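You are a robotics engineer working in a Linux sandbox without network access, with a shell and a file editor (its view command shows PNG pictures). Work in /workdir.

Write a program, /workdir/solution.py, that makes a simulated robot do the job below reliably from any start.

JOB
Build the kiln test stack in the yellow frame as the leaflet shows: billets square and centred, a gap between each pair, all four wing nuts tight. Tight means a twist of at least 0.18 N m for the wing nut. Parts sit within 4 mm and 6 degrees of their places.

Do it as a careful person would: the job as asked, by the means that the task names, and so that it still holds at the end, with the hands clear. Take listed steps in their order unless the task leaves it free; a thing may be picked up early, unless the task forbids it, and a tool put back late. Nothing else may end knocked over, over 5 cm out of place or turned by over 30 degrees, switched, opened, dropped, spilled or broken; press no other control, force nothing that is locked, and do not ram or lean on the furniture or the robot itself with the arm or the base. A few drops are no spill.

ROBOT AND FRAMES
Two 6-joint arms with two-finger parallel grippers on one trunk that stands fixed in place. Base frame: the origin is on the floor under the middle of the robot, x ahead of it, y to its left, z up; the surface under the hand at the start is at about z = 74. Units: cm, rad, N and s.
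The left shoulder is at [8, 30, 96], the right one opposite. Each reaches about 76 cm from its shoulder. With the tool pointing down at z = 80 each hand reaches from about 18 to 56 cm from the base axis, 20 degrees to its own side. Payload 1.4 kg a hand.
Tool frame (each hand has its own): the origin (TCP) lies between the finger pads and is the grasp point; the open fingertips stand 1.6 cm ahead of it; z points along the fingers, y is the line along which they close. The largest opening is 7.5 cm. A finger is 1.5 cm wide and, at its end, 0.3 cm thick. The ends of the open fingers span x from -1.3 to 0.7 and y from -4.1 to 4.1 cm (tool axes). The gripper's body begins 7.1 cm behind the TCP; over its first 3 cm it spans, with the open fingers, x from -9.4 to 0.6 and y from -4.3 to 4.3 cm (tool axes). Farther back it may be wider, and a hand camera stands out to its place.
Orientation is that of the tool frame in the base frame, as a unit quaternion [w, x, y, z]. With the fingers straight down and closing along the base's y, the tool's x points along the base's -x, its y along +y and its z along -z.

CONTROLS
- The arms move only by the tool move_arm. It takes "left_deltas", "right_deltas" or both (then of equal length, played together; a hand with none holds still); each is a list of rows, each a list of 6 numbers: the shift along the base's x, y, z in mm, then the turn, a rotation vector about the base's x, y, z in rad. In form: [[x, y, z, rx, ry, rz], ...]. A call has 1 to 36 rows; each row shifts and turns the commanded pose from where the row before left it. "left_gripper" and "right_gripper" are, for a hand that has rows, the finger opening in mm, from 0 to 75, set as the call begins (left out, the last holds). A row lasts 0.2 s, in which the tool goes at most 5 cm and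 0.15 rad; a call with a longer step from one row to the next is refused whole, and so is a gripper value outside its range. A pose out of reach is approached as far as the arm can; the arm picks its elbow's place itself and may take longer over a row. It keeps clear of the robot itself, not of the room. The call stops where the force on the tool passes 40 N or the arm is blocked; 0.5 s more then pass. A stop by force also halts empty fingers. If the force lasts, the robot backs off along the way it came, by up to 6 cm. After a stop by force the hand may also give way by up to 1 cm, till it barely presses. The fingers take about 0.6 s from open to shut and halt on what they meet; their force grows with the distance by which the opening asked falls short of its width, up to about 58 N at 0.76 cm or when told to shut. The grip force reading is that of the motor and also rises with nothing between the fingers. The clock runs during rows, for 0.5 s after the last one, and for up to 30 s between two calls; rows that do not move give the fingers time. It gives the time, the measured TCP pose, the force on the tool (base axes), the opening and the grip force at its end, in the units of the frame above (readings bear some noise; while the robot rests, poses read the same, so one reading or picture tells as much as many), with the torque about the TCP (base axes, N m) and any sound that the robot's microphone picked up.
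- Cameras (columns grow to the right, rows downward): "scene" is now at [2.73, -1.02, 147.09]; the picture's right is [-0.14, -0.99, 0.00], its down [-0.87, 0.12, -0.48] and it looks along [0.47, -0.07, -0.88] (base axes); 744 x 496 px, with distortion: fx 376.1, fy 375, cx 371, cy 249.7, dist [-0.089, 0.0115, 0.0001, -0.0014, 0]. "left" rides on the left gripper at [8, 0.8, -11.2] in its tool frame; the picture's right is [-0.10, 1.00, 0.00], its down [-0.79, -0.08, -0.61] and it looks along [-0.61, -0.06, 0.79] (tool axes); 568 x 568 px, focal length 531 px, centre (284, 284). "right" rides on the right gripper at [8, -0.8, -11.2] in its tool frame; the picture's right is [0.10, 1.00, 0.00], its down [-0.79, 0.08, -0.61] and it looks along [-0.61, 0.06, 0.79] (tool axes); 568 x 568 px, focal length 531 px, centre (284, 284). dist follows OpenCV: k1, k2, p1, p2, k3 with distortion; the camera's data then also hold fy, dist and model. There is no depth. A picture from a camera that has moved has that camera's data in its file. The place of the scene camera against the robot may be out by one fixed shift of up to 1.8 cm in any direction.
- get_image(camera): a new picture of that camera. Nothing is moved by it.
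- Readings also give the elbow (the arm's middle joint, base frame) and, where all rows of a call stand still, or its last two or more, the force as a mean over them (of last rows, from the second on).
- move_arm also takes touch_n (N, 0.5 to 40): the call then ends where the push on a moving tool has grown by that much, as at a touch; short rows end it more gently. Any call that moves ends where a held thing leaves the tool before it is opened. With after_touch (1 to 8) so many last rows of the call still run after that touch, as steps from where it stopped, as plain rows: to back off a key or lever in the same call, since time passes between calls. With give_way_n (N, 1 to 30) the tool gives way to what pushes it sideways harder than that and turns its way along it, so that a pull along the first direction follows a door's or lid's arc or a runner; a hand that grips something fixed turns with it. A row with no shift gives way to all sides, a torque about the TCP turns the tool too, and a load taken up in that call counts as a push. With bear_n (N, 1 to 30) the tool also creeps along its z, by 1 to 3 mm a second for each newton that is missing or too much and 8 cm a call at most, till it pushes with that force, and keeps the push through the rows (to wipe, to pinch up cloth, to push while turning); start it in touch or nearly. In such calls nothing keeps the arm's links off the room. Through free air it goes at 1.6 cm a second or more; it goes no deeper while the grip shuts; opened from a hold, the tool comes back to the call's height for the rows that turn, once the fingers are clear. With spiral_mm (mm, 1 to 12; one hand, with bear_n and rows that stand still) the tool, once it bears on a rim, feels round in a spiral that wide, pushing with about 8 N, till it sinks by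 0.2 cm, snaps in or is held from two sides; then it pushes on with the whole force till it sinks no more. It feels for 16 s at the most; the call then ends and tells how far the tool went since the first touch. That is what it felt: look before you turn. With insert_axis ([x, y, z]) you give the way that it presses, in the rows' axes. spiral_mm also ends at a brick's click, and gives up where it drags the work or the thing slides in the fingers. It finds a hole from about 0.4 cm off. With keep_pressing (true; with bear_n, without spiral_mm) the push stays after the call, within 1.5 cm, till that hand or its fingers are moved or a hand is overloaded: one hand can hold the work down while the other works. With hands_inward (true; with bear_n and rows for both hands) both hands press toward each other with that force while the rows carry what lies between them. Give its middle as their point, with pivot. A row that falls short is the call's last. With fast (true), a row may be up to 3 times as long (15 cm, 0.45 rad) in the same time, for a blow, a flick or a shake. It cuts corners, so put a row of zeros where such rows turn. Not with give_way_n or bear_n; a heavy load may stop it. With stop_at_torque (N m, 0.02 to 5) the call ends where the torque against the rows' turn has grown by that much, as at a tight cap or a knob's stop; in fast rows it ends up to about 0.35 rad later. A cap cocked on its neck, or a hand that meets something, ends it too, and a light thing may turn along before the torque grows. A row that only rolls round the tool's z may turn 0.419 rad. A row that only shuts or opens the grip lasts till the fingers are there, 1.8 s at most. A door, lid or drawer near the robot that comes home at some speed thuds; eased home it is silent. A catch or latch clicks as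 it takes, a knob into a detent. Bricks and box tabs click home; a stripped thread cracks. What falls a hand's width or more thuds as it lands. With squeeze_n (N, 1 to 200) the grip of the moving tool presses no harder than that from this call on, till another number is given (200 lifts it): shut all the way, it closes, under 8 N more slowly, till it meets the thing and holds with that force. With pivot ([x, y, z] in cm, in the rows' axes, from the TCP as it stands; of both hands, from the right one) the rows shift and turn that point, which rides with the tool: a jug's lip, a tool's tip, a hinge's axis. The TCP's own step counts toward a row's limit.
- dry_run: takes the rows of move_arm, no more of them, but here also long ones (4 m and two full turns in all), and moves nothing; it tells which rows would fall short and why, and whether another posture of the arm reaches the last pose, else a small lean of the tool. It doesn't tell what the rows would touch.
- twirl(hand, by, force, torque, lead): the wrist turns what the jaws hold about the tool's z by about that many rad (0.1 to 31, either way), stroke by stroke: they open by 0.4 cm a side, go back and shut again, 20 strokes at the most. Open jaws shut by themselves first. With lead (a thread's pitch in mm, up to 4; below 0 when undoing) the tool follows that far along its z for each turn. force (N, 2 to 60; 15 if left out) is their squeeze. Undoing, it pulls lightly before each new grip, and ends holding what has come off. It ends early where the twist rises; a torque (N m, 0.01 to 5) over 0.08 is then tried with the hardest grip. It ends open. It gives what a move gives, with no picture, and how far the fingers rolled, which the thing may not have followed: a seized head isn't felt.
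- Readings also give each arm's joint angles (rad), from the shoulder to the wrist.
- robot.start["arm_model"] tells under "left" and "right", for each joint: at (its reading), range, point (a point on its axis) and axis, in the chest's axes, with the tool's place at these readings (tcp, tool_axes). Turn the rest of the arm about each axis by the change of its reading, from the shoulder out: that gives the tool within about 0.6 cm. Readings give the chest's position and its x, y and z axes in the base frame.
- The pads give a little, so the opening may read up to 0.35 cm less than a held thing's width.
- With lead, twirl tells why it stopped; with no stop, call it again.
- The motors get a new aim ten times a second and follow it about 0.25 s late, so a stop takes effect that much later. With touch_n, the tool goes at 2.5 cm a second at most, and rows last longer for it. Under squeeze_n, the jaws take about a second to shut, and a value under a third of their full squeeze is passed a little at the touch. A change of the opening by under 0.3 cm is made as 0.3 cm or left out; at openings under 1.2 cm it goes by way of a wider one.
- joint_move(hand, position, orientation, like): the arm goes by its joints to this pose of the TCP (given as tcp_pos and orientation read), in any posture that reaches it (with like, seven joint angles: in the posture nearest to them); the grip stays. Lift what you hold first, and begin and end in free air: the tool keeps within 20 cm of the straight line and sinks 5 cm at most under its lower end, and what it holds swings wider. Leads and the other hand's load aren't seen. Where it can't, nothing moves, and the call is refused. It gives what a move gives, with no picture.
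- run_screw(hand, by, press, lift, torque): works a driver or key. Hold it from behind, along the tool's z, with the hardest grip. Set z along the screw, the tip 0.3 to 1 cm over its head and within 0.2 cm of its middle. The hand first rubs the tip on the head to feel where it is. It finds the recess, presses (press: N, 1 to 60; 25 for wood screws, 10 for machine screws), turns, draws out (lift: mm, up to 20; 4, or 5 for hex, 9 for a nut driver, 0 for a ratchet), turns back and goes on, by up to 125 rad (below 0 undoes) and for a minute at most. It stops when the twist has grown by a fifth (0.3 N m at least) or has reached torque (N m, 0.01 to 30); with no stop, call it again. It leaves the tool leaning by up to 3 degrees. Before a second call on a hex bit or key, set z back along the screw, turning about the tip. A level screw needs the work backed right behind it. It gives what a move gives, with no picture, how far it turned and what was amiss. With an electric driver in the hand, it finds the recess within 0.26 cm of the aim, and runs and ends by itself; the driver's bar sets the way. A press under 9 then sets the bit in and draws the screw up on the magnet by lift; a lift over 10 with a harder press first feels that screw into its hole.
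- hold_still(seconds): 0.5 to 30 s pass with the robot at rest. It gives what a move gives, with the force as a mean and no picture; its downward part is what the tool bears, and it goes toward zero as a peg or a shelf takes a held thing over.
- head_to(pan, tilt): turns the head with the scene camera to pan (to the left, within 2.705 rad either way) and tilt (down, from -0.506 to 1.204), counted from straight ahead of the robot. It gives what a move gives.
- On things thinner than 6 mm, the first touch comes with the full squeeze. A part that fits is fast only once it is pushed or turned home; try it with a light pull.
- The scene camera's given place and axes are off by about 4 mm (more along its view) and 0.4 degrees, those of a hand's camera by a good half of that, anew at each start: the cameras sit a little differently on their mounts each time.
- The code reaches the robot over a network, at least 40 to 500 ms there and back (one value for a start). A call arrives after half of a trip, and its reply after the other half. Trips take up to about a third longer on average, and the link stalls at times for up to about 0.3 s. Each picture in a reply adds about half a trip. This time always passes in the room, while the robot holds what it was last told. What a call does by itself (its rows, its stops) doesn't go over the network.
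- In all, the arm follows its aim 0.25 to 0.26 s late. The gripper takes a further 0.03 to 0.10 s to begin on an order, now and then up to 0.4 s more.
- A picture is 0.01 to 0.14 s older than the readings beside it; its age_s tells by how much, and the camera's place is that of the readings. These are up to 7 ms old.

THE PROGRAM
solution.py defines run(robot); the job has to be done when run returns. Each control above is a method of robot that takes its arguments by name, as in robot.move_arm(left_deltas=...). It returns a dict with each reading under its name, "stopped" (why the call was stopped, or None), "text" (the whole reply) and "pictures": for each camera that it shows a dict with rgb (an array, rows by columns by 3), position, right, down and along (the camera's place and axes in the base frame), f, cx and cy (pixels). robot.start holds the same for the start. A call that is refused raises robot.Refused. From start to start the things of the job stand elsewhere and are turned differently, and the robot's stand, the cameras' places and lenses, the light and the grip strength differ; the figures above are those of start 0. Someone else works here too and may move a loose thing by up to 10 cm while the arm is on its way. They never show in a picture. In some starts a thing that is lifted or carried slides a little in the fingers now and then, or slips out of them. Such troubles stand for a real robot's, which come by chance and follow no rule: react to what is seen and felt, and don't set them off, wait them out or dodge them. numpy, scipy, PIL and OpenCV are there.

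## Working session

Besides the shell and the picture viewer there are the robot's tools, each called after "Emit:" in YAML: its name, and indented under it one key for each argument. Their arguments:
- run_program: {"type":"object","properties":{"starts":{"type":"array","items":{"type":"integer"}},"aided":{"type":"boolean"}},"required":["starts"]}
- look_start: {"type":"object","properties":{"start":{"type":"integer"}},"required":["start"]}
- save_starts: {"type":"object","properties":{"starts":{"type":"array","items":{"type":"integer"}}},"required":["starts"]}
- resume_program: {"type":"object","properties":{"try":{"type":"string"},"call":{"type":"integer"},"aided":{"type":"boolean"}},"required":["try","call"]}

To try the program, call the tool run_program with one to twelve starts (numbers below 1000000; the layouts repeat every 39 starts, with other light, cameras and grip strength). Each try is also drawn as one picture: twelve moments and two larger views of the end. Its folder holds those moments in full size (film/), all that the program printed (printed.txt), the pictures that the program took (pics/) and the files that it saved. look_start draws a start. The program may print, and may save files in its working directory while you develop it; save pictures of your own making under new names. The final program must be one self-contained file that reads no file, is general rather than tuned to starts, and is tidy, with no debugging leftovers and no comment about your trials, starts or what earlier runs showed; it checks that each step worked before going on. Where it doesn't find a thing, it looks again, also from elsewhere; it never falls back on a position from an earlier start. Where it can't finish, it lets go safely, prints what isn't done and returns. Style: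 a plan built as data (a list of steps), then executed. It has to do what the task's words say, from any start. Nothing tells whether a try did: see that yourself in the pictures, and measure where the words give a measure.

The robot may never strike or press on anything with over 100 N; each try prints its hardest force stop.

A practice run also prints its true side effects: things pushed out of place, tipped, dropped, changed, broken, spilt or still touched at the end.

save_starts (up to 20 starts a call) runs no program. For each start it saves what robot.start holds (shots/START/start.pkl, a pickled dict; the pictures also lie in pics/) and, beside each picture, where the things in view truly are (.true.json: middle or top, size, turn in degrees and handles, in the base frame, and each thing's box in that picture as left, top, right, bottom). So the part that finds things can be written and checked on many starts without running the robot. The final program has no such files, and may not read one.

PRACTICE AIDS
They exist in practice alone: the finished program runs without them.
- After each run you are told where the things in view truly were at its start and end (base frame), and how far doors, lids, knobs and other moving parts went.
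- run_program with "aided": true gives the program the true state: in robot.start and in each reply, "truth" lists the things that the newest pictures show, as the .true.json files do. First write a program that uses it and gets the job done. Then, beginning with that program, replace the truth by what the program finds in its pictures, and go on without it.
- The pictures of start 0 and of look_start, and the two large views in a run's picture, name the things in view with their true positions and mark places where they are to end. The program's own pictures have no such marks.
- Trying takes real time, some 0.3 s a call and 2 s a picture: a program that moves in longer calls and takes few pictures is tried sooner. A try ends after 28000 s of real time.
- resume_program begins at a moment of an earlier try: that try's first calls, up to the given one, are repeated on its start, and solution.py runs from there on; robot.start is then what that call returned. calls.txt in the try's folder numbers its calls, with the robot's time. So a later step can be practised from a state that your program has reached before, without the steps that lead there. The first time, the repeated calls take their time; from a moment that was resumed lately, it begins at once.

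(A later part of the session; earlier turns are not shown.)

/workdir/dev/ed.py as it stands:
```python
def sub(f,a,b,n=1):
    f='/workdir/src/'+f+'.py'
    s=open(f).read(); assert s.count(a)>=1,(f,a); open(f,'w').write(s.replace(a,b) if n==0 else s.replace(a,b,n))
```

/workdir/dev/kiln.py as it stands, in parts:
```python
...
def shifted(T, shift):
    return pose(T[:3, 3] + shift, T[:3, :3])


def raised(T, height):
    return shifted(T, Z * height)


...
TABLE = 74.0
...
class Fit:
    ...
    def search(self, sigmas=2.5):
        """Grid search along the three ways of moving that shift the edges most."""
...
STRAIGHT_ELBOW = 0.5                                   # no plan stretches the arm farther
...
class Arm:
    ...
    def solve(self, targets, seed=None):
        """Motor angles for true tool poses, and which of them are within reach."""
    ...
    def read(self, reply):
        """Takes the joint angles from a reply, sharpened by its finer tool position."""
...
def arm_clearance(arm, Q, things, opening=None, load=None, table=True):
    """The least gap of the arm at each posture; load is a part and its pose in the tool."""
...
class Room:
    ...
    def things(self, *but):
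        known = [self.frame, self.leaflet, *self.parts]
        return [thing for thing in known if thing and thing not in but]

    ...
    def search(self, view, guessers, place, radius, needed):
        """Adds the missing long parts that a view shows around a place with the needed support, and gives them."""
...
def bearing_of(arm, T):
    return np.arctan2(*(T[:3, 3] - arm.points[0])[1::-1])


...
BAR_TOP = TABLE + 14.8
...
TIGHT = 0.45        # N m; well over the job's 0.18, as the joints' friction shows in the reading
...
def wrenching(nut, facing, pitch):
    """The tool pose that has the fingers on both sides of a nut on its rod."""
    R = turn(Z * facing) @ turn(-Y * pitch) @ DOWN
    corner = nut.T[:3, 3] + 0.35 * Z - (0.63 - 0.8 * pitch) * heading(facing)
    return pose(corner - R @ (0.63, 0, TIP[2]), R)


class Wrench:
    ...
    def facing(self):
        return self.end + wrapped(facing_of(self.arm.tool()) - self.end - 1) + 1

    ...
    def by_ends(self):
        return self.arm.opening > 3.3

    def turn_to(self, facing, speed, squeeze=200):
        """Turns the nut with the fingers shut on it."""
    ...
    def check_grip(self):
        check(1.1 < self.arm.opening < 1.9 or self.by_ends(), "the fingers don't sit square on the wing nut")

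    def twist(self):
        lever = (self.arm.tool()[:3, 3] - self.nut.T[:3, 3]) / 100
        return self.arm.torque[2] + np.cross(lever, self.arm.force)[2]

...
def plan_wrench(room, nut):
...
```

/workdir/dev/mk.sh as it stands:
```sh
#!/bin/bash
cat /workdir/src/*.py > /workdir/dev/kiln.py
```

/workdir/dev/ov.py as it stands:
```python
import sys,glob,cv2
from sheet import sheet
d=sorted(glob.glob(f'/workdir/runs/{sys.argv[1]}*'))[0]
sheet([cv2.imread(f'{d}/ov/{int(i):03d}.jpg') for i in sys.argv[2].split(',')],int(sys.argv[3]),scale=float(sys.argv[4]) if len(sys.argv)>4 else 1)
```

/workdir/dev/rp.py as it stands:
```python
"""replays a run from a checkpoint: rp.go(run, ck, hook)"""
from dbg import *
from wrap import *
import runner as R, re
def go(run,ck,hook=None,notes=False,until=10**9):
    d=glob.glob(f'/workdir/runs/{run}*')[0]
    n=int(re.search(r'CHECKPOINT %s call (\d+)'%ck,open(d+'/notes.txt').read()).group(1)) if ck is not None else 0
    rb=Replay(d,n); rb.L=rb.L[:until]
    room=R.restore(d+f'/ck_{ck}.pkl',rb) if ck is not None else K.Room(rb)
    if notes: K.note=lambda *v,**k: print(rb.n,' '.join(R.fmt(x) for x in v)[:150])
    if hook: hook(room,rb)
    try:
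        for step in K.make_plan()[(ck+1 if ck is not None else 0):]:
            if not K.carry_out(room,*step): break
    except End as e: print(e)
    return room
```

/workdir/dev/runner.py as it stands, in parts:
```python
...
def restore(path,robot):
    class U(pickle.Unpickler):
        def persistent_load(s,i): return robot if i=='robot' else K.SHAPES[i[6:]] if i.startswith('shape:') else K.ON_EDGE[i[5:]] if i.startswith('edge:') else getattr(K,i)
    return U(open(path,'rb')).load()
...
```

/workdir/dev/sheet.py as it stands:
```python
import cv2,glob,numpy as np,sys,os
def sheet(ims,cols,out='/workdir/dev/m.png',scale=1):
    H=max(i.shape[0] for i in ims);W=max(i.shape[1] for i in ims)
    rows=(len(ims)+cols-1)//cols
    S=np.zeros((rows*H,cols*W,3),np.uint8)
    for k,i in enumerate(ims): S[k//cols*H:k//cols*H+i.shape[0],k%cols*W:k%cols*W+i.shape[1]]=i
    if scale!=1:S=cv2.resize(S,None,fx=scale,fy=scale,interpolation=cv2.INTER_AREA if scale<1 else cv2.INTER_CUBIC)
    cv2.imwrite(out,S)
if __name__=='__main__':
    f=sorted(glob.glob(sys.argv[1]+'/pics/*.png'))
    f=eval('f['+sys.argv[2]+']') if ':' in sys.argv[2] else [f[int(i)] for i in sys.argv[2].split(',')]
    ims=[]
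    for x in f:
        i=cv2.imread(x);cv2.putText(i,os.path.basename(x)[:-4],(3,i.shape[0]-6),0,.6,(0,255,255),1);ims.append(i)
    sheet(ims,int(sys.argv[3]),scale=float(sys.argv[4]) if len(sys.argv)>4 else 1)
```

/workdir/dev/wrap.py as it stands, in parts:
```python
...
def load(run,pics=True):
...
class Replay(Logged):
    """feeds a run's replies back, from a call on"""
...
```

```bash
cd /workdir/runs; awk '$1>=823 && $1<=935' 040_start201/notes.txt | grep -E "turned|STEP|on rod" | cut -c1-150 | awk '{ if ($2=="turned") print $1,"t",$3,$4,$5,$6,$8,$9,$10,"op",$11,"F",$12,$13,$14,"M",$16; else print $1,$2,$3,$4,$9}' | sed -n '18,75p'
```

```text
844 t 19.95 [0.02 -0.05 -0.04 0.0 0.1 0.1] op 1.58 F [1.70 0.50 0.00] M 0.07
845 t 19.54 [-0.01 0.00 -0.07 -0.0 0.2 0.5] op 1.58 F [-0.40 -0.80 -0.50] M 0.08
846 t 3.53 [0.06 -0.11 -0.07 -0.2 0.4 0.6] op 1.58 F [-0.20 1.40 0.20] M 0.03
848 t 1.04 [-0.02 0.02 0.00 -0.3 0.0 0.1] op 1.57 F [0.20 -0.20 0.00] M -0.00
849 t 19.48 [-0.06 0.04 -0.03 -0.4 0.2 0.6] op 1.50 F [-1.00 -1.10 0.00] M 0.05
850 t 19.39 [-0.02 0.01 -0.02 -0.1 0.3 0.7] op 1.50 F [-1.10 -0.30 0.30] M 0.08
851 t 19.74 [0.05 -0.01 0.01 -0.4 0.1 0.3] op 1.50 F [-1.20 0.40 -0.70] M 0.09
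852 t 19.61 [0.05 -0.01 0.01 -0.2 0.4 0.4] op 1.50 F [-0.80 -1.10 -0.10] M 0.08
853 t 19.39 [0.10 -0.04 0.02 -0.5 -0.1 0.7] op 1.50 F [1.20 0.90 1.60] M 0.11
854 t 19.09 [0.10 -0.07 0.02 -0.4 0.2 1.0] op 1.50 F [1.20 -0.20 -0.80] M 0.11
855 t 19.36 [0.10 -0.08 0.08 0.0 -0.0 0.7] op 1.50 F [1.10 -0.30 1.10] M 0.14
856 t 19.00 [0.09 -0.12 0.06 0.2 -0.2 1.1] op 1.52 F [3.30 1.80 0.30] M 0.19
857 t 6.86 [0.10 -0.13 0.06 -0.3 -0.0 1.2] op 1.50 F [3.70 0.80 0.20] M 0.18
858 t 6.68 [0.07 -0.14 0.03 0.1 -0.2 1.3] op 1.52 F [0.20 0.00 1.60] M 0.16
859 t 9.39 [0.05 -0.12 0.04 0.0 -0.1 1.5] op 1.52 F [0.40 0.80 0.60] M 0.21
861 t 0.38 [-0.02 -0.06 -0.01 -0.2 0.1 0.8] op 1.50 F [-1.40 -1.50 -0.20] M 0.18
862 t 6.18 [-0.05 -0.02 -0.02 -0.4 0.2 1.8] op 1.52 F [-0.60 -1.50 -0.20] M 0.21
863 t 6.56 [-0.05 -0.05 -0.02 -0.3 0.4 1.5] op 1.52 F [-2.10 0.00 0.10] M 0.24
864 t 6.23 [-0.06 -0.06 -0.03 -0.3 0.4 1.8] op 1.52 F [-1.90 -1.20 0.40] M 0.27
865 t 5.42 [-0.05 -0.06 -0.02 -0.6 0.5 2.6] op 1.54 F [-2.20 -1.60 -0.80] M 0.50
866 t 0.03 [-0.01 -0.03 0.01 -0.4 0.5 2.3] op 1.54 F [-1.50 0.70 -0.40] M 0.43
867 t 3.75 [-0.08 -0.01 -0.01 -0.6 0.4 4.3] op 1.60 F [-2.10 0.00 1.00] M 0.63
868 t 0.02 [-0.03 -0.01 0.05 -0.4 0.1 2.3] op 1.60 F [-0.40 2.20 -0.40] M 0.49
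871 STEP 25 tighten 
873 on rod True 16.70
877 t 0.79 [-0.05 -0.03 -0.04 -0.4 0.1 0.4] op 1.58 F [-1.90 -1.50 0.90] M 0.03
878 t 19.93 [-0.02 -0.12 -0.03 -0.2 0.2 0.1] op 1.58 F [-0.90 0.00 -0.10] M 0.04
879 t 16.43 [-0.01 -0.09 0.01 -0.6 0.2 0.3] op 1.58 F [0.80 -1.60 0.50] M 0.06
881 on rod True 161.18
884 t 1.13 [0.02 -0.03 -0.06 0.4 0.1 0.0] op 3.89 F [2.50 -0.10 0.20] M 0.02
885 t 7.53 [0.04 -0.06 -0.07 -0.1 0.3 0.5] op 3.89 F [0.80 -0.50 -0.20] M 0.06
886 t 7.61 [0.02 -0.06 -0.06 0.1 0.2 0.4] op 3.89 F [-1.00 -0.40 -1.10] M 0.09
887 t 7.58 [0.01 -0.07 -0.05 0.1 0.1 0.4] op 3.89 F [1.40 -0.10 0.40] M 0.06
888 t 7.71 [0.01 -0.06 -0.08 0.1 0.1 0.3] op 3.89 F [-0.90 -1.00 -0.10] M 0.08
889 t 7.49 [0.02 -0.05 -0.00 0.2 0.2 0.5] op 3.89 F [3.40 0.90 0.80] M 0.05
890 t 7.85 [0.00 -0.07 -0.06 0.1 0.1 0.2] op 3.89 F [-0.30 -1.50 -1.90] M 0.06
891 t 7.49 [0.01 -0.08 -0.03 0.2 -0.0 0.5] op 3.89 F [0.30 -0.30 -1.20] M 0.07
892 t 7.40 [0.05 -0.09 -0.10 0.1 0.2 0.6] op 3.89 F [0.20 -0.40 1.00] M 0.09
893 t 7.66 [0.02 -0.06 -0.12 0.1 -0.0 0.4] op 3.89 F [-1.20 -1.80 0.30] M 0.05
894 t 7.76 [0.02 -0.07 -0.12 0.1 0.3 0.3] op 3.89 F [-1.80 -2.30 -1.10] M 0.07
895 t 7.59 [0.01 -0.07 -0.11 0.1 0.2 0.4] op 3.89 F [-1.90 -1.70 -1.00] M 0.08
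896 t 7.15 [0.01 -0.05 -0.08 0.1 0.5 0.3] op 3.89 F [-0.60 -1.20 -0.50] M 0.07
898 t 0.70 [0.05 0.01 0.23 0.1 -0.3 0.4] op 1.58 F [3.50 0.40 1.90] M 0.10
899 t 19.50 [0.08 -0.04 0.22 0.3 -0.5 0.6] op 1.58 F [1.70 0.00 1.80] M 0.10
900 t 19.29 [0.16 0.03 0.20 -0.1 -0.6 0.8] op 1.50 F [0.00 0.50 1.20] M 0.04
901 t 18.88 [0.16 -0.02 0.15 -0.2 -0.6 1.2] op 1.49 F [-2.30 -1.70 -0.70] M 0.13
902 t 19.10 [0.15 -0.07 0.15 -0.7 -0.5 1.0] op 1.49 F [-2.30 -2.00 -0.30] M 0.11
903 t 11.80 [0.14 -0.11 0.14 -0.7 -0.5 1.1] op 1.49 F [-3.10 -2.40 0.30] M 0.14
905 on rod True 1.85
908 t 0.62 [0.00 -0.07 -0.03 -0.3 -0.2 0.5] op 1.58 F [0.90 1.00 0.40] M 0.07
909 t 20.03 [-0.02 -0.07 -0.06 -0.1 -0.2 0.0] op 1.50 F [-1.20 -0.30 0.40] M 0.05
911 on rod True 1.84
914 t 0.26 [-0.01 -0.05 0.05 -0.4 -0.1 0.9] op 1.58 F [-1.20 -0.10 -0.30] M 0.05
915 t 19.78 [0.01 -0.10 0.11 -0.0 -0.0 0.3] op 1.50 F [-1.90 -0.90 0.00] M 0.04
917 on rod True 1.78
921 t 0.41 [0.03 -0.04 -0.12 -0.5 -0.3 0.7] op 1.58 F [-1.10 -0.90 0.60] M 0.01
922 t 19.75 [-0.05 -0.06 -0.11 -0.1 -0.2 0.3] op 1.50 F [-1.90 -1.50 0.50] M 0.02
924 on rod True 1.45
```

```bash
cd /workdir/runs; for s in 200 204 205 206 207; do echo == $s; sed -n '/STEP 24/,$p' 040_start$s/notes.txt | awk '$2=="STEP"||$2=="TROUBLE"{print last; last=""; print $0} $2=="wrench"{print} $2=="turned"{last=last" "$3"/"$11"/"$16; n=split(last,a," "); if(n>7){last=""; for(i=n-6;i<=n;i++) last=last" "a[i]}}' | cut -c1-170 | grep -v "^$"; done
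```

```text
== 200
1110 STEP 24 tighten a wing nut
1110 wrench left 0.96 0.15 -136.85 180.00
 5.08/1.49/0.40 5.09/1.49/0.42 5.02/1.51/0.44 5.13/1.51/0.43 4.75/1.51/0.43 3.50/1.53/0.75 -0.28/1.53/0.51
1167 STEP 25 tighten a wing nut
1167 wrench left 5.40 0.60 -80.09 90.00
 0.08/1.57/0.10 19.38/1.49/0.14 4.49/1.49/0.48 0.55/1.49/0.29 0.24/1.57/0.04 19.66/1.47/0.18 3.84/1.49/0.25
1289 TROUBLE tighten a wing nut the wing nut doesn't get tight
1294 wrench left 6.68 0.60 -80.09 90.00
 6.72/1.51/0.32 0.49/1.57/0.11 19.21/1.49/0.18 3.79/1.51/0.41 0.75/1.57/0.11 19.45/1.49/0.18 3.40/1.49/0.21
1396 TROUBLE tighten a wing nut the wing nut doesn't get tight
1401 wrench left 6.47 0.70 -80.09 90.00
 0.38/1.57/0.11 19.44/1.49/0.07 6.08/1.51/0.49 1.01/1.53/0.67
1414 STEP 26 tighten a wing nut
1414 wrench left 0.00 0 -118.86 180.00
 5.40/1.53/0.32 3.85/1.55/0.69 -0.06/1.55/0.43 3.08/1.64/0.76 -0.23/1.64/0.43 2.47/1.68/0.79 -0.34/1.68/0.52
1474 STEP 27 tighten a wing nut
1474 wrench left 4.29 0.30 -58.31 90.00
 6.09/1.49/0.28 4.75/1.51/0.53 -0.13/1.51/0.38 0.53/1.51/0.58 -0.16/1.51/0.42 0.43/1.53/0.59 -0.42/1.51/0.49
1537 STEP 28 clear the hands
== 204
660 STEP 24 tighten a wing nut
660 wrench right 0.00 0 -74.67 180.00
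 -0.19/1.52/0.40 4.01/1.52/0.65 0.01/1.52/0.38 3.52/1.52/0.58 -0.10/1.52/0.39 3.38/1.54/0.70 -0.41/1.52/0.49
711 STEP 25 tighten a wing nut
711 wrench right 1.87 0.15 -81.99 180.00
 -0.09/1.54/0.40 3.00/1.56/0.64 -0.33/1.54/0.42 3.15/1.56/0.69 -0.41/1.56/0.43 3.07/1.56/0.71 -0.45/1.56/0.48
759 STEP 26 tighten a wing nut
759 wrench right 0.00 0 -51.15 180.00
 -0.28/1.52/0.32 3.67/1.54/0.61 -0.07/1.54/0.36 3.27/1.54/0.63 -0.14/1.54/0.33 3.50/1.56/0.64 -0.26/1.54/0.54
821 STEP 27 tighten a wing nut
821 wrench right 4.42 0.30 -19.89 90.00
 17.95/1.50/0.29 5.60/1.52/0.37 5.73/1.52/0.35 4.00/1.52/0.66 -0.05/1.52/0.41 1.75/1.56/0.97 -0.70/1.56/0.56
875 STEP 28 clear the hands
== 205
713 STEP 24 tighten a wing nut
713 wrench right 0.00 0 -49.45 180.00
 5.97/1.51/0.29 5.94/1.51/0.32 5.51/1.51/0.30 4.04/1.51/0.67 -0.10/1.51/0.43 2.58/1.58/0.85 -0.44/1.58/0.61
763 STEP 25 tighten a wing nut
763 wrench right 1.28 0.15 -66.00 180.00
 0.02/1.51/0.39 4.34/1.51/0.66 0.03/1.51/0.42 3.74/1.51/0.75 0.12/1.51/0.43 3.80/1.51/0.77 0.00/1.51/0.47
818 STEP 26 tighten a wing nut
818 wrench left 0.50 0 -147.94 180.00
 0.00/1.53/0.38 3.17/1.53/0.77 0.08/1.53/0.40 3.18/1.53/0.71 -0.12/1.53/0.39 2.60/1.55/0.77 -0.10/1.53/0.48
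887 STEP 27 tighten a wing nut
887 wrench left 4.20 0.30 -85.84 90.00
 0.24/3.85/0.47 0.03/3.85/0.36 0.30/3.85/0.47 0.02/3.85/0.29 6.26/3.80/0.30 2.24/3.76/0.19 8.66/2.45/-0.06
991 TROUBLE tighten a wing nut the fingers don't sit square on the wing nut
996 wrench left 5.28 0.30 -85.84 90.00
 0.17/3.89/0.43 0.07/3.89/0.46 0.01/3.89/0.32 0.10/3.89/0.51 -0.04/3.89/0.43 0.08/3.89/0.59 -0.03/3.89/0.47
1020 STEP 28 clear the hands
== 206
749 STEP 24 tighten a wing nut
749 wrench right 0.35 0 -54.86 180.00
 6.23/1.51/0.21 5.91/1.51/0.30 6.17/1.51/0.31 2.43/1.51/0.50 0.00/1.51/0.45 0.12/1.51/0.61 0.00/1.51/0.46
794 STEP 25 tighten a wing nut
794 wrench right 4.80 0.45 -21.87 90.00
 -0.02/3.89/0.40 0.11/3.89/0.60 -0.10/3.89/0.45 0.18/3.89/0.62 -0.09/3.89/0.42 0.15/3.89/0.61 -0.08/3.89/0.49
857 STEP 26 tighten a wing nut
857 wrench left 0.50 0 -133.97 180.00
 5.98/1.51/0.25 6.15/1.51/0.30 5.68/1.51/0.42 5.70/1.51/0.38 5.31/1.51/0.35 4.63/1.51/0.56 0.01/1.51/0.53
907 STEP 27 tighten a wing nut
907 wrench left 4.80 0.45 -76.81 90.00
 6.51/1.49/0.25 6.42/1.49/0.22 6.21/1.49/0.25 6.27/1.49/0.27 5.72/1.49/0.39 3.29/1.54/0.92 -0.46/1.54/0.61
973 STEP 28 clear the hands
== 207
1508 STEP 24 tighten a wing nut
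1508 wrench right 0.62 0.15 -59.53 180.00
 0.44/1.46/0.14 18.99/1.50/0.21 6.74/1.50/0.22 6.71/1.50/0.23 5.88/1.50/0.40 3.28/1.56/0.78 -0.63/1.55/0.68
1554 STEP 25 tighten a wing nut
1554 wrench right 5.42 0.60 -22.34 90.00
 12.36/1.48/0.20 0.64/1.56/0.11 19.84/1.50/-0.00 2.32/1.50/0.14 0.33/1.56/0.09 19.75/1.50/0.01 0.73/0.27/0.13
1609 TROUBLE tighten a wing nut the fingers don't sit square on the wing nut
1612 TROUBLE tighten a wing nut the arm was stopped on its way
1616 wrench right 5.96 0.60 -22.34 90.00
 8.52/1.56/0.07 0.45/1.56/0.07 8.27/1.56/0.09 0.58/1.56/0.12 8.41/1.56/0.06 0.32/1.56/0.05 7.52/1.56/0.04
1708 TROUBLE tighten a wing nut the wing nut doesn't get tight
1713 wrench right 6.41 0.70 -29.84 90.00
 10.40/1.56/0.07 0.28/1.56/0.04 10.40/1.56/0.06 0.49/1.56/0.06 10.72/1.56/0.00 0.65/1.56/0.10 8.48/1.56/0.10
1799 TROUBLE tighten a wing nut the wing nut doesn't get tight
1804 wrench right 7.65 0.87 -29.84 90.00
 7.45/3.89/0.13 7.27/3.89/0.11 7.09/3.89/0.13 7.05/3.89/0.15 7.19/3.89/0.20 6.25/3.89/0.45 0.23/3.89/0.59
1859 STEP 26 tighten a wing nut
1859 wrench left 1.88 0.15 -133.73 180.00
 5.36/1.50/0.36 5.29/1.50/0.34 5.23/1.50/0.37 3.37/1.53/0.76 -0.50/1.51/0.45 2.54/1.58/0.83 -1.02/1.55/0.58
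1918 STEP 27 tighten a wing nut
1918 wrench left 6.20 0.80 -78.22 90.00
 6.94/3.89/0.14 7.13/3.89/0.21 3.23/3.89/0.12 0.52/1.56/0.09 19.43/1.50/0.16 15.41/1.67/1.29 -0.53/1.67/0.95
1980 STEP 28 clear the hands
```

```bash
cd /workdir/dev; cat > w1.py <<'E'
from rp import *
import collections
texts=collections.Counter()
for s in (200,201,204,205,206,207):
    st,L=load(f'040_start{s}')
    for n,name,k,r,t in L:
        for line in r['text'].split('\n'):
            if re.search('sound|crack|click|thud|heard|hear',line): texts[re.sub(r'[\d.]+','#',line)[:100]]+=1
print(texts.most_common(10))
run='040_start207'
rb=Replay(run,0); room=R.restore(glob.glob('/workdir/runs/'+run)[0]+f'/ck_23.pkl',rb)
F0=room.frame.T.copy(); P0=[(p,p.T.copy()) for p in room.parts]
step=np.pi/48
for fx,fy in((48,-5),(48,0),(48,10),(43,-5),(43,0),(38,0),(33,0),(33,-15)):
    d=np.array([fx,fy,TABLE])-F0[:3,3]; room.frame.T=shifted(F0,d); room.leaflet=None
    for p,T in P0: p.T=shifted(T,d)
    for nut in [p for p in room.parts if p.kind=='nut']:
        if nut.T[1,3]<fy: continue
        others=room.things(nut,room.frame); out=[]
        for pitch in (0,.15,.3,.45,.6,.7,.8,.87):
            best=0
            for arm in room.arms:
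                facings=bearing_of(arm,nut.T)+step*np.arange(-30,31)
                Q,reached=arm.solve([[raised(wrenching(nut,f,pitch),up) for up in (BAR_TOP-nut.T[2,3],3)] for f in facings])
                u=reached.all(1)&(Q[...,2]>STRAIGHT_ELBOW).all(1)
                if u.any(): u[u]=arm_clearance(arm,Q[u,0],others,WIDE)>-0.1
                run_=m=0
                for x in u: run_=run_+1 if x else 0; m=max(m,run_)
                best=max(best,(m-1)*180/48)
            out.append(round(best))
        print(fx,fy,nut.T[:2,3].round(0),out)
E
python w1.py
```

```text
[('heard: thud', 1)]
48 -5 [56.  2.] [0, 0, 0, 0, 82, 105, 112, 82]
48 -5 [40.  2.] [225, 225, 218, 195, 180, 180, 172, 172]
48 0 [56.  7.] [0, 0, 0, 68, 112, 124, 128, 86]
48 0 [40.  7.] [225, 225, 221, 210, 195, 188, 180, 172]
48 10 [56. 17.] [0, 0, 71, 131, 142, 150, 150, 86]
48 10 [40. 17.] [225, 225, 221, 210, 199, 191, 184, 176]
43 -5 [51.  2.] [0, 0, 0, 112, 135, 142, 142, 98]
43 -5 [35.  2.] [225, 225, 221, 214, 195, 188, 180, 172]
43 0 [51.  7.] [0, 0, 128, 146, 150, 154, 154, 98]
43 0 [35.  7.] [225, 225, 221, 214, 199, 191, 184, 176]
38 0 [46.  7.] [45, 225, 195, 180, 172, 172, 165, 109]
38 0 [30.  7.] [225, 225, 221, 210, 199, 191, 176, 172]
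33 0 [41.  7.] [225, 225, 221, 206, 188, 184, 176, 112]
33 0 [25.  7.] [225, 225, 221, 206, 195, 184, 176, 169]
33 -15 [41. -8.] [225, 225, 214, 191, 184, 176, 169, 116]
33 -15 [25. -8.] [225, 225, 221, 210, 195, 188, 176, 124]
```

```bash
cd /workdir/runs; p(){ awk -v a=$2 -v b=$3 '$1>=a && $1<=b' 040_start$1/notes.txt | grep -E "turned|STEP|on rod|TROUBLE" | awk '{ if ($2=="turned") print $1,"t",$3,$4,$5,$6,$8,$9,$10,"op",$11,"F",$12,$13,$14,"M",$16; else print $1,$2,$3,$4,$5,$6,$7,$8,$NF}'; }; p 205 975 1000 | tail -20; echo; p 207 1595 1640 | tail -22
```

```text
975 t 0.20 [-0.08 -0.06 0.02 -0.2 0.3 3.2] op 3.85 F [1.50 -2.20 -2.20] M 0.49
976 t 0.00 [-0.08 -0.06 -0.01 -0.2 0.3 2.3] op 3.85 F [-1.10 -0.40 -3.30] M 0.35
977 t 0.29 [-0.09 -0.06 -0.01 -0.2 0.4 3.2] op 3.85 F [-0.40 -0.10 -3.60] M 0.44
978 t 0.13 [-0.09 -0.06 -0.00 -0.2 0.4 3.3] op 3.85 F [-1.20 -1.20 -4.00] M 0.47
979 t -0.02 [-0.08 -0.07 -0.01 -0.2 0.3 2.3] op 3.85 F [-1.00 1.60 -3.00] M 0.34
980 t 0.46 [-0.10 -0.07 -0.02 -0.2 0.4 3.0] op 3.85 F [-1.40 0.50 -4.30] M 0.41
981 t 0.20 [-0.10 -0.07 0.00 -0.2 0.3 3.2] op 3.85 F [1.20 -1.40 -1.50] M 0.47
982 t -0.02 [-0.07 -0.04 -0.02 -0.2 0.4 2.3] op 3.85 F [-0.70 -0.70 -2.90] M 0.34
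983 t 0.41 [-0.09 -0.05 -0.02 -0.2 0.4 3.0] op 3.85 F [-0.80 0.10 -3.20] M 0.47
984 t -0.02 [-0.07 -0.04 -0.02 -0.2 0.4 2.3] op 3.85 F [-0.80 0.20 -4.20] M 0.33
985 t 0.24 [-0.08 -0.04 0.02 -0.2 0.3 3.2] op 3.85 F [2.30 -1.40 -1.70] M 0.47
986 t 0.03 [-0.07 -0.04 -0.07 -0.2 0.4 2.3] op 3.85 F [-1.30 1.30 -0.50] M 0.36
987 t 0.30 [-0.06 -0.02 -0.03 -0.2 0.4 3.1] op 3.85 F [-1.70 1.10 -3.40] M 0.47
988 t 0.02 [-0.07 -0.05 -0.01 -0.3 0.3 2.3] op 3.85 F [-0.40 -0.60 -3.60] M 0.29
989 t 6.26 [0.09 -0.09 -0.04 -0.4 0.1 1.8] op 3.80 F [0.10 -1.40 -0.10] M 0.30
990 t 2.24 [0.07 -0.15 -0.06 -0.4 -0.0 1.2] op 3.76 F [-1.00 1.00 -0.60] M 0.19
991 t 8.66 [-0.09 -0.44 -0.04 -0.8 -0.1 -0.6] op 2.45 F [-1.00 -0.20 0.90] M -0.06
991 TROUBLE tighten a wing nut the fingers nut
998 on rod True 0.62 [0.02 0.03 -0.13] <170>

1595 t 19.84 [-0.21 0.20 -0.00 0.2 0.3 0.2] op 1.50 F [-1.50 -1.60 0.50] M -0.00
1596 t 2.32 [-0.18 0.15 -0.02 0.1 0.3 0.9] op 1.50 F [-3.40 -2.30 -0.20] M 0.14
1598 on rod True 0.44 [0.03 0.08 0.01] <367>
1602 t 0.33 [-0.03 0.05 -0.04 -0.1 0.1 0.8] op 1.56 F [-1.20 0.20 0.60] M 0.09
1603 t 19.75 [-0.04 0.07 -0.03 0.3 -0.1 0.3] op 1.50 F [-1.70 -1.00 -0.30] M 0.01
1605 on rod True 0.38 [0.03 0.08 0.01] <368>
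1609 t 0.73 [0.99 0.22 0.92 0.5 -3.0 0.4] op 0.27 F [1.50 0.90 0.50] M 0.13
1609 TROUBLE tighten a wing nut the fingers nut
1612 TROUBLE tighten a wing nut the arm way
1619 on rod True 0.33 [-0.02 0.04 0.07] <370>
1624 t 0.53 [0.00 0.09 0.00 -0.3 -0.1 0.6] op 1.56 F [-2.40 -1.30 0.60] M 0.06
1625 t 16.67 [0.01 0.16 0.02 0.3 -0.0 0.4] op 1.53 F [-2.20 -2.30 -0.60] M 0.04
1627 on rod True 0.46 [0.03 0.09 0.01] <371>
1631 t 0.53 [0.13 0.08 -0.07 -0.1 -0.2 0.6] op 1.56 F [-1.40 -0.80 -0.60] M 0.09
1632 t 14.82 [-0.03 0.07 -0.11 0.4 0.1 0.2] op 1.53 F [-1.60 -1.50 0.40] M 0.01
1634 on rod True 0.45 [0.03 0.09 0.01] <372>
1637 t 0.13 [0.04 0.07 0.17 -0.0 -0.2 1.0] op 1.56 F [-0.70 0.00 -0.20] M 0.06
1638 t 14.37 [0.03 0.09 0.15 0.3 -0.0 0.5] op 1.53 F [-2.00 -1.60 0.10] M 0.05
1640 on rod True 0.51 [0.03 0.09 0.00] <373>
```

```bash
cd /workdir/dev; cat > w2.py <<'E'
from rp import *
st,L=load(sys.argv[1]); side=sys.argv[4]
for n,name,k,r,t in L[int(sys.argv[2])-1:int(sys.argv[3])]:
    if name!='move_arm': print(n,name); continue
    d=np.array(k.get(side+'_deltas',[[0]*6]))
    print(n,len(d),d.sum(0)*[.1,.1,.1,57,57,57],k.get(side+'_gripper'),np.array(r[side+'_joint angles'])[[0,1,3,4,5,6]],r[side+'_width'],r[side+'_force'],r['stopped'] and r['stopped'][:150])
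E
python w2.py 040_start207 1603 1613 right; grep -E "^160[6-9]|^161[0-2]" ../runs/040_start207/notes.txt | cut -c1-120
```

```text
1603 5 [ -0.15   0.54   0.1   -0.1   -0.84 -18.43] 0.0 [0.44 0.78 1.07 0.84 2.02 0.68] 1.5 [-1.7, -1.0, -0.3] None
1604 1 [0. 0. 0. 0. 0. 0.] 64.0 [0.44 0.79 1.06 0.86 2.03 0.68] 6.43 [-1.5, 0.2, -0.1] None
1605 get_image
1606 4 [-0.08 -0.14  0.49  0.85  0.02 20.73] 64.0 [0.41 0.69 1.25 0.64 1.83 0.32] 6.43 [3.4, 1.9, 1.4] None
1607 1 [ 0.22 -0.41  0.44 -0.97 -0.68 -1.48] None [0.41 0.69 1.25 0.65 1.85 0.33] 6.43 [-1.5, -0.2, -0.9] None
1608 1 [ 0.37  0.17  0.25  0.5  -0.92 -0.16] None [0.4  0.69 1.24 0.64 1.85 0.33] 6.43 [-0.9, 0.1, -1.0] None
1609 2 [-0.44 -0.12 -1.2  -0.45  2.23 -1.1 ] 0.0 [0.4  0.69 1.24 0.61 1.86 0.34] 0.27 [1.5, 0.9, 0.5] None
1610 1 [ 0.91  0.42  1.27  0.83 -3.36  0.95] None [0.41 0.69 1.24 0.61 1.86 0.33] 0.27 [0.5, 0.3, 0.5] None
1611 8 [ 0.03 -0.02  3.62 -0.21  0.5  -0.  ] None [0.4  0.74 1.11 0.73 1.85 0.34] 0.27 [2.4, 0.3, -8.6] None
1612 33 [-49.27 -42.58   5.66  21.81  20.   -86.24] None [0.11 0.59 1.17 0.85 1.78 0.29] 0.0 [1.4, 0.3, 0.6] stopped in row 9 (right hand): the held thing left the tool; the commanded pose is now the measured one
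1613 1 [0. 0. 0. 0. 0. 0.] None [0.11 0.59 1.17 0.85 1.78 0.29] 0.0 [-0.5, -0.7, 0.3] None
1608 settle 2 0.37
1609 turned 0.73 [0.99 0.22 0.92 | 0.5 -3.0 0.4] 0.27 [1.50 0.90 0.50] M 0.13 h -0.05 3043.10 
1609 TROUBLE tighten a wing nut the fingers don't sit square on the wing nut
1612 TROUBLE tighten a wing nut the arm was stopped on its way
```

```bash
cd /workdir/dev && python - <<'E'
from ed import sub
sub('k_turning','''        latest = self.end + self.stroke + 0.13
''','''        latest = self.end + self.stroke + SPARE_TURN[self.stroke]
''')
sub('k_turning','''CLUTCH = 36 ''','''SPARE_TURN = {np.pi: 0.13, np.pi / 2: 0.5}      # beyond a stroke; the wings lag behind a grip on the hub
CLUTCH = 36 ''')
sub('k_turning','''        by_ends = self.by_ends()
        squeeze = 200 if by_ends else CLUTCH
        while self.facing() > self.end + 0.05:
            step = (0.14 if self.twist() < 0.3 else 0.06) if by_ends else (0.35 if self.twist() < 0.17 else 0.14)
            self.turn_to(max(self.end, self.facing() - step), 0.1, squeeze)
            if not by_ends and self.arm.opening > 1.72 and self.twist() > 0.7 * TIGHT:
                return True
            self.check_grip()
            if self.twist() > TIGHT:
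                self.turn_to(self.facing() - 0.04, 0.05, squeeze)
                if self.twist() > TIGHT:
                    return True
        return False
''','''        by_ends, twists = self.by_ends(), [self.twist()]
        while self.facing() > self.end + 0.05:
            step = (0.12 if max(twists) < 0.25 else 0.075) if by_ends else (0.28 if twists[-1] < 0.17 else 0.14)
            self.turn_to(max(self.end, self.facing() - step), 0.1, 200 if by_ends else CLUTCH)
            twists.append(self.twist())
            giving_way = not by_ends and self.arm.opening > 1.72
            if min(twists[-2:]) > TIGHT or giving_way and max(twists[-2:]) > TIGHT:
                return True
            self.check_grip()
        return False
''')
sub('k_turning','''        Q, reached = arm.solve([[raised(wrenching(nut, facing, pitch), up) for up in (BAR_TOP - nut.T[2, 3], 3)] for facing in facings])
        usable = reached.all(1) & (Q[..., 2] > STRAIGHT_ELBOW).all(1)
''','''        Q, reached = arm.solve([[raised(wrenching(nut, facing, pitch), up) for up in (BAR_TOP - nut.T[2, 3], 3)] for facing in facings])
        usable = reached.all(1) & (Q[:, 0, 2] > STRAIGHT_ELBOW - 0.08)
''')
sub('k_turning','''            count = round(stroke / step) + 2
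''','''            count = round((stroke + SPARE_TURN[stroke]) / step) + 1
''')
sub('z_plan','''            if arm.opening > 0.3:
                arm.set_fingers''','''            if arm.opening > 0.1:
                arm.set_fingers''')
E
bash mk.sh
cat > w1.py <<'E'
from rp import *
run='040_start207'
rb=Replay(run,0); room=R.restore(glob.glob('/workdir/runs/'+run)[0]+f'/ck_23.pkl',rb)
F0=room.frame.T.copy(); P0=[(p,p.T.copy()) for p in room.parts]
import pickle
SC=pickle.load(open('SC.pkl','rb'))
print(sorted({(int(round(SC[s]['F'][0,3]/5+.4)*5-2),int(round(SC[s]['F'][1,3]/5)*5)) for s in SC}))
for fx,fy in((48,-5),(48,0),(48,-10),(48,5),(48,-15),(43,-5),(43,0),(38,0),(38,-5),(33,-5)):
    d=np.array([fx,fy,TABLE])-F0[:3,3]; room.frame.T=shifted(F0,d); room.leaflet=None; out=[]
    for p,T in P0: p.T=shifted(T,d)
    for nut in [p for p in room.parts if p.kind=='nut']:
        nut.T[2,3]=BAR_TOP+.7
        try: w=plan_wrench(room,nut); out.append(f'{w.arm.side[0]} c{w.cost:.1f} p{w.pitch} s{np.degrees(w.stroke):.0f}')
        except Trouble: out.append('NONE')
    print(fx,fy,out)
E
python w1.py; cd ../runs; sed -n '/STEP 8/,/STEP 9/p' 040_start207/notes.txt | grep -E "placed|TROUBLE|move|overseen|down|scene" | cut -c1-120 | head -50
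```

```text
[(33, -15), (33, -10), (33, -5), (38, -20), (38, -15), (38, -10), (38, 0), (38, 5), (43, -20), (43, -15), (43, -10), (43, -5), (43, 0), (43, 10), (48, -15), (48, -10), (48, -5)]
48 -5 ['l c10.6 p0.8 s90', 'l c1.9 p0.15 s180', 'r c6.2 p0.8 s90', 'r c0.8 p0.15 s180']
48 0 ['l c6.7 p0.8 s90', 'l c1.2 p0.15 s180', 'r c8.9 p0.8 s90', 'r c1.4 p0.15 s180']
48 -10 ['NONE', 'r c2.1 p0.15 s180', 'r c5.5 p0.6 s90', 'r c0.4 p0 s180']
48 5 ['l c6.0 p0.6 s90', 'l c0.6 p0 s180', 'NONE', 'r c2.4 p0.15 s180']
48 -15 ['r c7.4 p0.8 s90', 'r c1.3 p0.15 s180', 'r c5.4 p0.6 s90', 'r c0.0 p0 s180']
43 -5 ['l c5.9 p0.6 s90', 'l c1.1 p0.15 s180', 'r c5.0 p0.45 s90', 'r c0.0 p0 s180']
43 0 ['l c5.3 p0.45 s90', 'l c0.5 p0 s180', 'r c5.4 p0.6 s90', 'r c0.6 p0.15 s180']
38 0 ['l c2.7 p0.15 s180', 'l c0.5 p0 s180', 'r c4.8 p0.45 s90', 'r c0.0 p0 s180']
38 -5 ['l c5.3 p0.45 s90', 'l c0.5 p0 s180', 'r c2.3 p0.15 s180', 'r c0.0 p0 s180']
33 -5 ['l c2.2 p0.15 s180', 'l c0.5 p0 s180', 'r c1.1 p0.15 s180', 'r c0.0 p0 s180']
217 scene (0.95 296)
217 overseen green (0.86 168) [0.01 -0.18 0.00 | 0.0 -0.0 -0.1] <52>
217 overseen green (0.95 188) [0.01 0.12 -0.00 | -0.0 -0.0 0.1] <53>
217 placed green [-0.03 -0.42 0.00] 0.25
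217 placed green [0.01 -0.07 -0.00] 0.34
217 move green right 4.27 [52.15 -6.07] [1.01 0.00 0.89] 0.66 6.90
236 down [-0.02 0.03 0.05 | 0.3 -0.3 0.1] [0.90 0.20 -0.20]
239 placed green [-0.03 -0.17 -0.00] 0.08
242 scene (0.95 300)
242 overseen green (0.86 168) [-0.02 -0.17 0.00 | 0.0 -0.0 -0.1] <59>
242 overseen green (0.94 186) [-0.00 0.00 -0.00 | -0.0 -0.0 0.0] <60>
242 placed green [-0.05 -0.34 -0.00] 0.02
242 placed green [0.00 -0.07 -0.00] 0.32
242 move green right 4.27 [52.14 -5.99] [1.01 0.00 0.89] 0.66 6.90
263 down [-0.01 -0.10 0.05 | 0.0 -0.2 -0.0] [1.00 0.20 -2.30]
266 placed green [-0.06 -0.46 0.00] 0.07
266 move green right 3.77 [52.13 -6.10] [1.01 0.00 0.89] 0.66 6.90
283 down [-0.05 0.01 0.33 | 0.2 -0.7 0.1] [-2.40 -1.10 -1.00]
286 placed green [-0.06 -0.23 -0.00] 0.28
289 scene (0.94 296)
289 overseen green (0.85 166) [-0.01 -0.17 0.00 | 0.0 -0.0 -0.1] <71>
289 overseen green (0.95 188) [0.01 0.00 -0.00 | 0.0 -0.0 -0.0] <72>
289 placed green [-0.07 -0.41 -0.00] 0.23
289 placed green [0.01 -0.07 -0.00] 0.34
289 move green right 4.35 [52.11 -6.05] [1.01 0.00 0.89] 0.66 6.90
306 down [-0.01 0.12 0.00 | 0.1 -0.3 0.1] [1.00 0.80 -1.20]
309 placed green [-0.01 -0.15 -0.00] 0.20
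312 scene (0.95 299)
312 overseen green (0.88 172) [0.01 -0.20 0.00 | 0.0 -0.0 -0.1] <78>
312 overseen green (0.95 188) [-0.00 0.00 -0.00 | 0.0 -0.0 0.0] <79>
312 placed green [0.00 -0.35 -0.00] 0.12
312 placed green [0.01 -0.07 -0.00] 0.32
312 TROUBLE true up the green billets the green billets don't lie square and centred
313 scene (0.94 296)
313 move green right 4.94 [52.18 -6.00] [1.01 0.00 0.89] 0.66 6.90
329 down [-0.10 0.11 0.06 | -0.1 0.1 0.1] [-0.10 -0.90 -1.10]
332 placed green [-0.07 -0.09 -0.00] 0.21
335 scene (0.95 298)
335 overseen green (0.82 161) [-0.03 -0.17 -0.00 | 0.0 -0.0 -0.1] <86>
335 overseen green (0.96 189) [0.00 -0.00 -0.00 | 0.0 -0.0 -0.0] <87>
335 placed green [-0.11 -0.26 -0.00] 0.10
335 placed green [0.01 -0.07 -0.00] 0.33
335 move green right 4.72 [52.08 -5.91] [1.01 0.00 0.89] 0.66 6.90
349 down [-0.08 -0.16 -0.04 | -0.0 0.2 -0.0] [-1.20 -0.80 -0.20]
352 placed green [-0.05 -0.51 0.00] 0.07
352 move green right 3.89 [52.13 -6.16] [1.01 0.00 0.89] 0.66 6.90
369 down [-0.10 0.10 -0.02 | 0.0 0.1 0.1] [-3.20 -1.30 -1.90]
372 placed green [-0.09 -0.21 0.00] 0.28
375 scene (0.94 297)
375 overseen green (0.82 160) [-0.02 -0.23 -0.00 | 0.0 -0.0 -0.0] <98>
```

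```bash
cd /workdir/runs; sed -n '/STEP 8/,/STEP 9/p' 040_start207/notes.txt | grep -E "placed|overseen" | tail -5; cd ../dev; cat > acc.py <<'E'
import re,glob,sys,numpy as np
for d in sorted(glob.glob('/workdir/runs/'+sys.argv[1]+'*')):
    L=open(d+'/notes.txt').read().split('\n'); out=[]
    for i,l in enumerate(L):
        m=re.match(r'\d+ move (red|green|blue) (\w+) \S+ \[.*?\] \[(\S+) .*?\] (\S+)',l)
        if m: cur=f'{m[1][0]}{m[2][0]} p{m[4]} b{m[3]}'
        m=re.match(r'\d+ down \[(\S+) (\S+) (\S+)',l)
        if m: dn=f'down {m[1]} {m[2]} {m[3]}'
        m=re.match(r'\d+ placed (red|green|blue) \[(\S+) (\S+)',l)
        if m and 'found' in L[i-1]: out.append(f'{cur} {dn} hand {m[2]} {m[3]}')
        elif m: out.append(f'      scene {m[1]} {m[2]} {m[3]}')
    print(d[-8:]); print('\n'.join(out[:int(sys.argv[2])]))
E
python acc.py 040_start20[0346] 14
```

```text
860 placed green [-0.06 0.19 0.00] 0.26
863 overseen green (0.83 162) [-0.02 -0.21 -0.00 | 0.0 -0.0 -0.1] <244>
863 overseen green (0.96 189) [0.00 0.01 -0.00 | -0.0 -0.0 0.0] <245>
863 placed green [-0.08 -0.02 0.00] 0.18
863 placed green [0.03 -0.06 -0.00] 0.34
start200
rl p0.66 b-0.49 down 0.04 -0.06 0.19 hand 0.21 -0.09
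rr p0.66 b-0.49 down 0.15 0.05 0.19 hand 0.23 0.17
rr p0.66 b-0.49 down -0.09 -0.10 0.08 hand -0.02 -0.03
      scene red 0.28 0.15
      scene red 0.02 -0.08
rl p0.15 b-3.42 down -0.04 -0.21 0.03 hand -0.07 -1.53
rl p0.66 b-0.49 down 0.08 0.02 0.08 hand 0.13 0.02
      scene red 0.17 0.25
      scene red 0.03 -0.08
rl p0.15 b-3.42 down 0.01 0.12 0.08 hand 0.05 0.07
      scene red 0.06 0.38
      scene red 0.01 -0.09
rl p0.15 b-3.42 down -0.09 -0.05 0.08 hand -0.17 -1.24
rl p0.66 b-0.49 down -0.18 -0.55 0.51 hand -0.56 0.58
start203
rr p0.66 b-0.49 down -0.06 0.08 -0.03 hand -0.06 0.14
rr p0.15 b3.42 down -0.11 -0.09 0.07 hand -0.10 0.07
      scene red -0.05 -0.03
      scene red -0.05 -0.07
gr p0.15 b-4.52 down 0.01 -0.03 0.12 hand -0.01 0.09
gr p0.54 b-0.41 down -0.17 -0.03 0.01 hand -0.18 0.01
      scene green 0.02 -0.04
      scene green -0.15 -0.19
br p0.54 b-2.61 down -0.01 0.08 0.04 hand -0.01 -0.03
bl p0.66 b-2.69 down -0.14 -0.14 0.25 hand -0.16 -0.02
      scene blue 0.02 -0.19
      scene blue -0.11 -0.03
start204
rr p0.15 b-3.42 down -0.19 0.09 0.01 hand -0.24 0.22
rr p0.15 b-3.42 down -0.05 -0.12 -0.03 hand -0.12 -0.00
rr p0.15 b-3.42 down 0.04 -0.03 0.09 hand 0.10 0.01
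      scene red -0.13 -0.20
      scene red 0.12 -0.16
gr p0.15 b-4.52 down -0.02 -0.07 0.02 hand -0.02 0.05
gl p0.42 b1.53 down -0.11 -0.05 0.14 hand -0.10 -0.19
      scene green -0.00 -0.04
      scene green -0.11 0.00
br p0.54 b-2.61 down -0.02 0.12 -0.03 hand -0.00 0.13
br p0.30 b-3.54 down 0.02 0.03 0.07 hand -0.02 0.10
      scene blue -0.01 -0.06
      scene blue -0.02 -0.07
start206
rr p0.66 b0.49 down 0.12 0.23 0.36 hand 0.03 0.35
rr p0.66 b0.49 down -0.16 -0.10 -0.03 hand -0.11 0.00
rl p0.15 b-3.42 down 0.02 -0.19 0.14 hand 0.00 -0.23
      scene red -0.12 -0.12
      scene red 0.00 -0.16
gl p0.30 b-3.54 down -0.17 0.02 0.09 hand -0.20 -0.04
gr p0.15 b-4.52 down -0.11 -0.00 -0.02 hand -0.12 0.12
      scene green -0.21 0.09
      scene green -0.14 -0.05
bl p0.54 b-2.61 down -0.04 -0.07 0.05 hand -0.03 -0.24
br p0.54 b-2.61 down -0.05 0.17 0.07 hand -0.06 0.21
      scene blue -0.04 0.02
      scene blue -0.07 0.06
```

```bash
cd /workdir/runs; sed -n '/STEP 3 /,/STEP 4 /p' 040_start200/notes.txt | grep -E "placed|TROUBLE|move|found|held|down|closed" | cut -c1-120 | sed -n '3,60p'
```

```text
91 move red left 2.05 [48.32 8.90] [-3.42 0.00 0.67] 0.15 6.90
94 found red True [48.23 8.61 78.10] -89.24 <23>
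98 closed 5.17 [0.30 1.40 2.10]
100 held red (0.79 140) [-0.09 -0.04 -0.04 | 0.5 -0.2 0.0] <24>
102 held red (0.71 127) [0.03 0.00 -0.02 | -0.2 -0.3 -0.0] <25>
102 held red (0.81 116) [-1.42 0.02 0.01 | -0.3 -0.6 0.1] <26>
104 held red (0.89 128) [0.17 -0.01 -0.00 | 0.4 0.6 -0.1] <27>
107 down [-0.04 -0.21 0.03 | -0.3 -0.0 -0.3] [-0.30 -0.30 -1.30]
110 found red True [47.96 7.21 78.10] -90.99 <28>
110 placed red [-0.07 -1.53 0.00] 0.47
110 move red left 1.29 [47.96 7.21] [-0.49 0.00 0.65] 0.66 6.90
112 found red True [47.96 7.13 78.10] -90.92 <29>
115 closed 5.17 [-0.40 0.00 1.20]
117 held red (0.71 189) [-0.06 -0.05 -0.02 | 0.1 -0.5 -0.1] <30>
117 held red (0.71 37) [0.83 -0.04 0.19 | 1.1 15.1 1.5] <31>
117 held red (0.65 174) [0.02 -0.06 0.01 | -0.1 -1.0 -0.3] <32>
119 held red (0.79 212) [0.01 0.02 -0.03 | -0.0 0.1 0.2] <33>
121 held red (0.81 216) [-0.05 -0.01 0.01 | 0.1 0.1 -0.1] <34>
123 down [0.08 0.02 0.08 | 0.1 -0.4 -0.1] [-0.80 -0.70 -1.70]
126 found red True [48.17 8.77 78.10] -90.75 <35>
126 placed red [0.13 0.02 -0.00] 0.23
129 placed red [0.17 0.25 -0.00] 0.12
129 placed red [0.03 -0.08 0.00] 0.10
129 move red left 2.03 [48.21 9.00] [-3.42 0.00 0.67] 0.15 6.90
132 found red True [48.15 8.69 78.10] -90.66 <38>
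136 closed 5.17 [-0.70 0.40 2.10]
138 held red (0.80 140) [-0.13 -0.05 -0.01 | 0.4 -0.1 0.2] <39>
140 held red (0.70 132) [-0.12 0.04 -0.14 | -0.6 3.4 -0.4] <40>
140 held red (0.81 155) [0.03 0.01 -0.25 | -0.0 2.3 0.0] <41>
142 held red (0.81 155) [-0.04 -0.01 0.02 | 0.0 0.3 0.0] <42>
149 down [0.01 0.12 0.08 | 0.1 0.0 -0.0] [-0.80 0.40 -1.80]
152 found red True [48.09 8.81 78.10] -90.66 <43>
152 placed red [0.05 0.07 -0.00] 0.14
155 placed red [0.06 0.38 -0.00] 0.04
155 placed red [0.01 -0.09 0.00] 0.14
155 move red left 2.03 [48.09 9.13] [-3.42 0.00 0.67] 0.15 6.90
158 found red True [48.08 8.89 78.10] -90.59 <46>
161 closed 5.17 [-0.20 1.20 1.30]
163 held red (0.81 144) [-0.06 -0.05 -0.08 | 0.3 -0.1 -0.2] <47>
165 held red (0.74 131) [0.03 -0.00 -0.04 | -0.2 -0.2 -0.1] <48>
165 held red (0.82 124) [-0.88 0.05 0.09 | -0.6 1.1 -0.5] <49>
167 held red (0.93 136) [-0.15 -0.05 -0.10 | 0.1 -1.0 0.5] <50>
170 down [-0.09 -0.05 0.08 | -0.1 -0.1 -0.0] [-1.70 0.90 -2.20]
173 found red True [47.86 7.51 78.10] -90.51 <51>
173 placed red [-0.17 -1.24 0.00] 0.01
173 move red left 1.43 [47.86 7.51] [-0.49 0.00 0.65] 0.66 6.30
175 found red True [47.87 7.46 78.10] -90.42 <52>
178 closed 5.17 [0.20 0.60 1.50]
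180 held red (0.66 173) [-0.09 -0.05 -0.04 | 0.0 -0.5 -0.1] <53>
180 held red (0.67 38) [1.17 -0.01 0.13 | 0.3 13.8 0.2] <54>
180 held red (0.59 157) [-0.09 -0.05 -0.04 | 0.0 -0.5 -0.1] <55>
182 held red (0.77 204) [0.00 0.03 -0.02 | 0.1 0.1 0.3] <56>
184 held red (0.73 194) [-0.05 -0.02 0.01 | 0.1 0.1 -0.1] <57>
184 held red (0.79 45) [1.12 0.00 0.13 | -0.1 15.1 -0.4] <58>
191 down [-0.18 -0.55 0.51 | -0.4 0.6 -0.7] [-10.60 -6.80 11.40]
194 found red True [47.47 9.33 78.10] -90.72 <59>
194 placed red [-0.56 0.58 0.00] 0.20
194 move red left 2.36 [47.47 9.33] [-0.49 0.00 0.65] 0.66 6.30
```

```bash
cd /workdir/dev; python ov.py 040_start200 24,25,26,27,57,58 3 0.72
```

```text
(no output)
```

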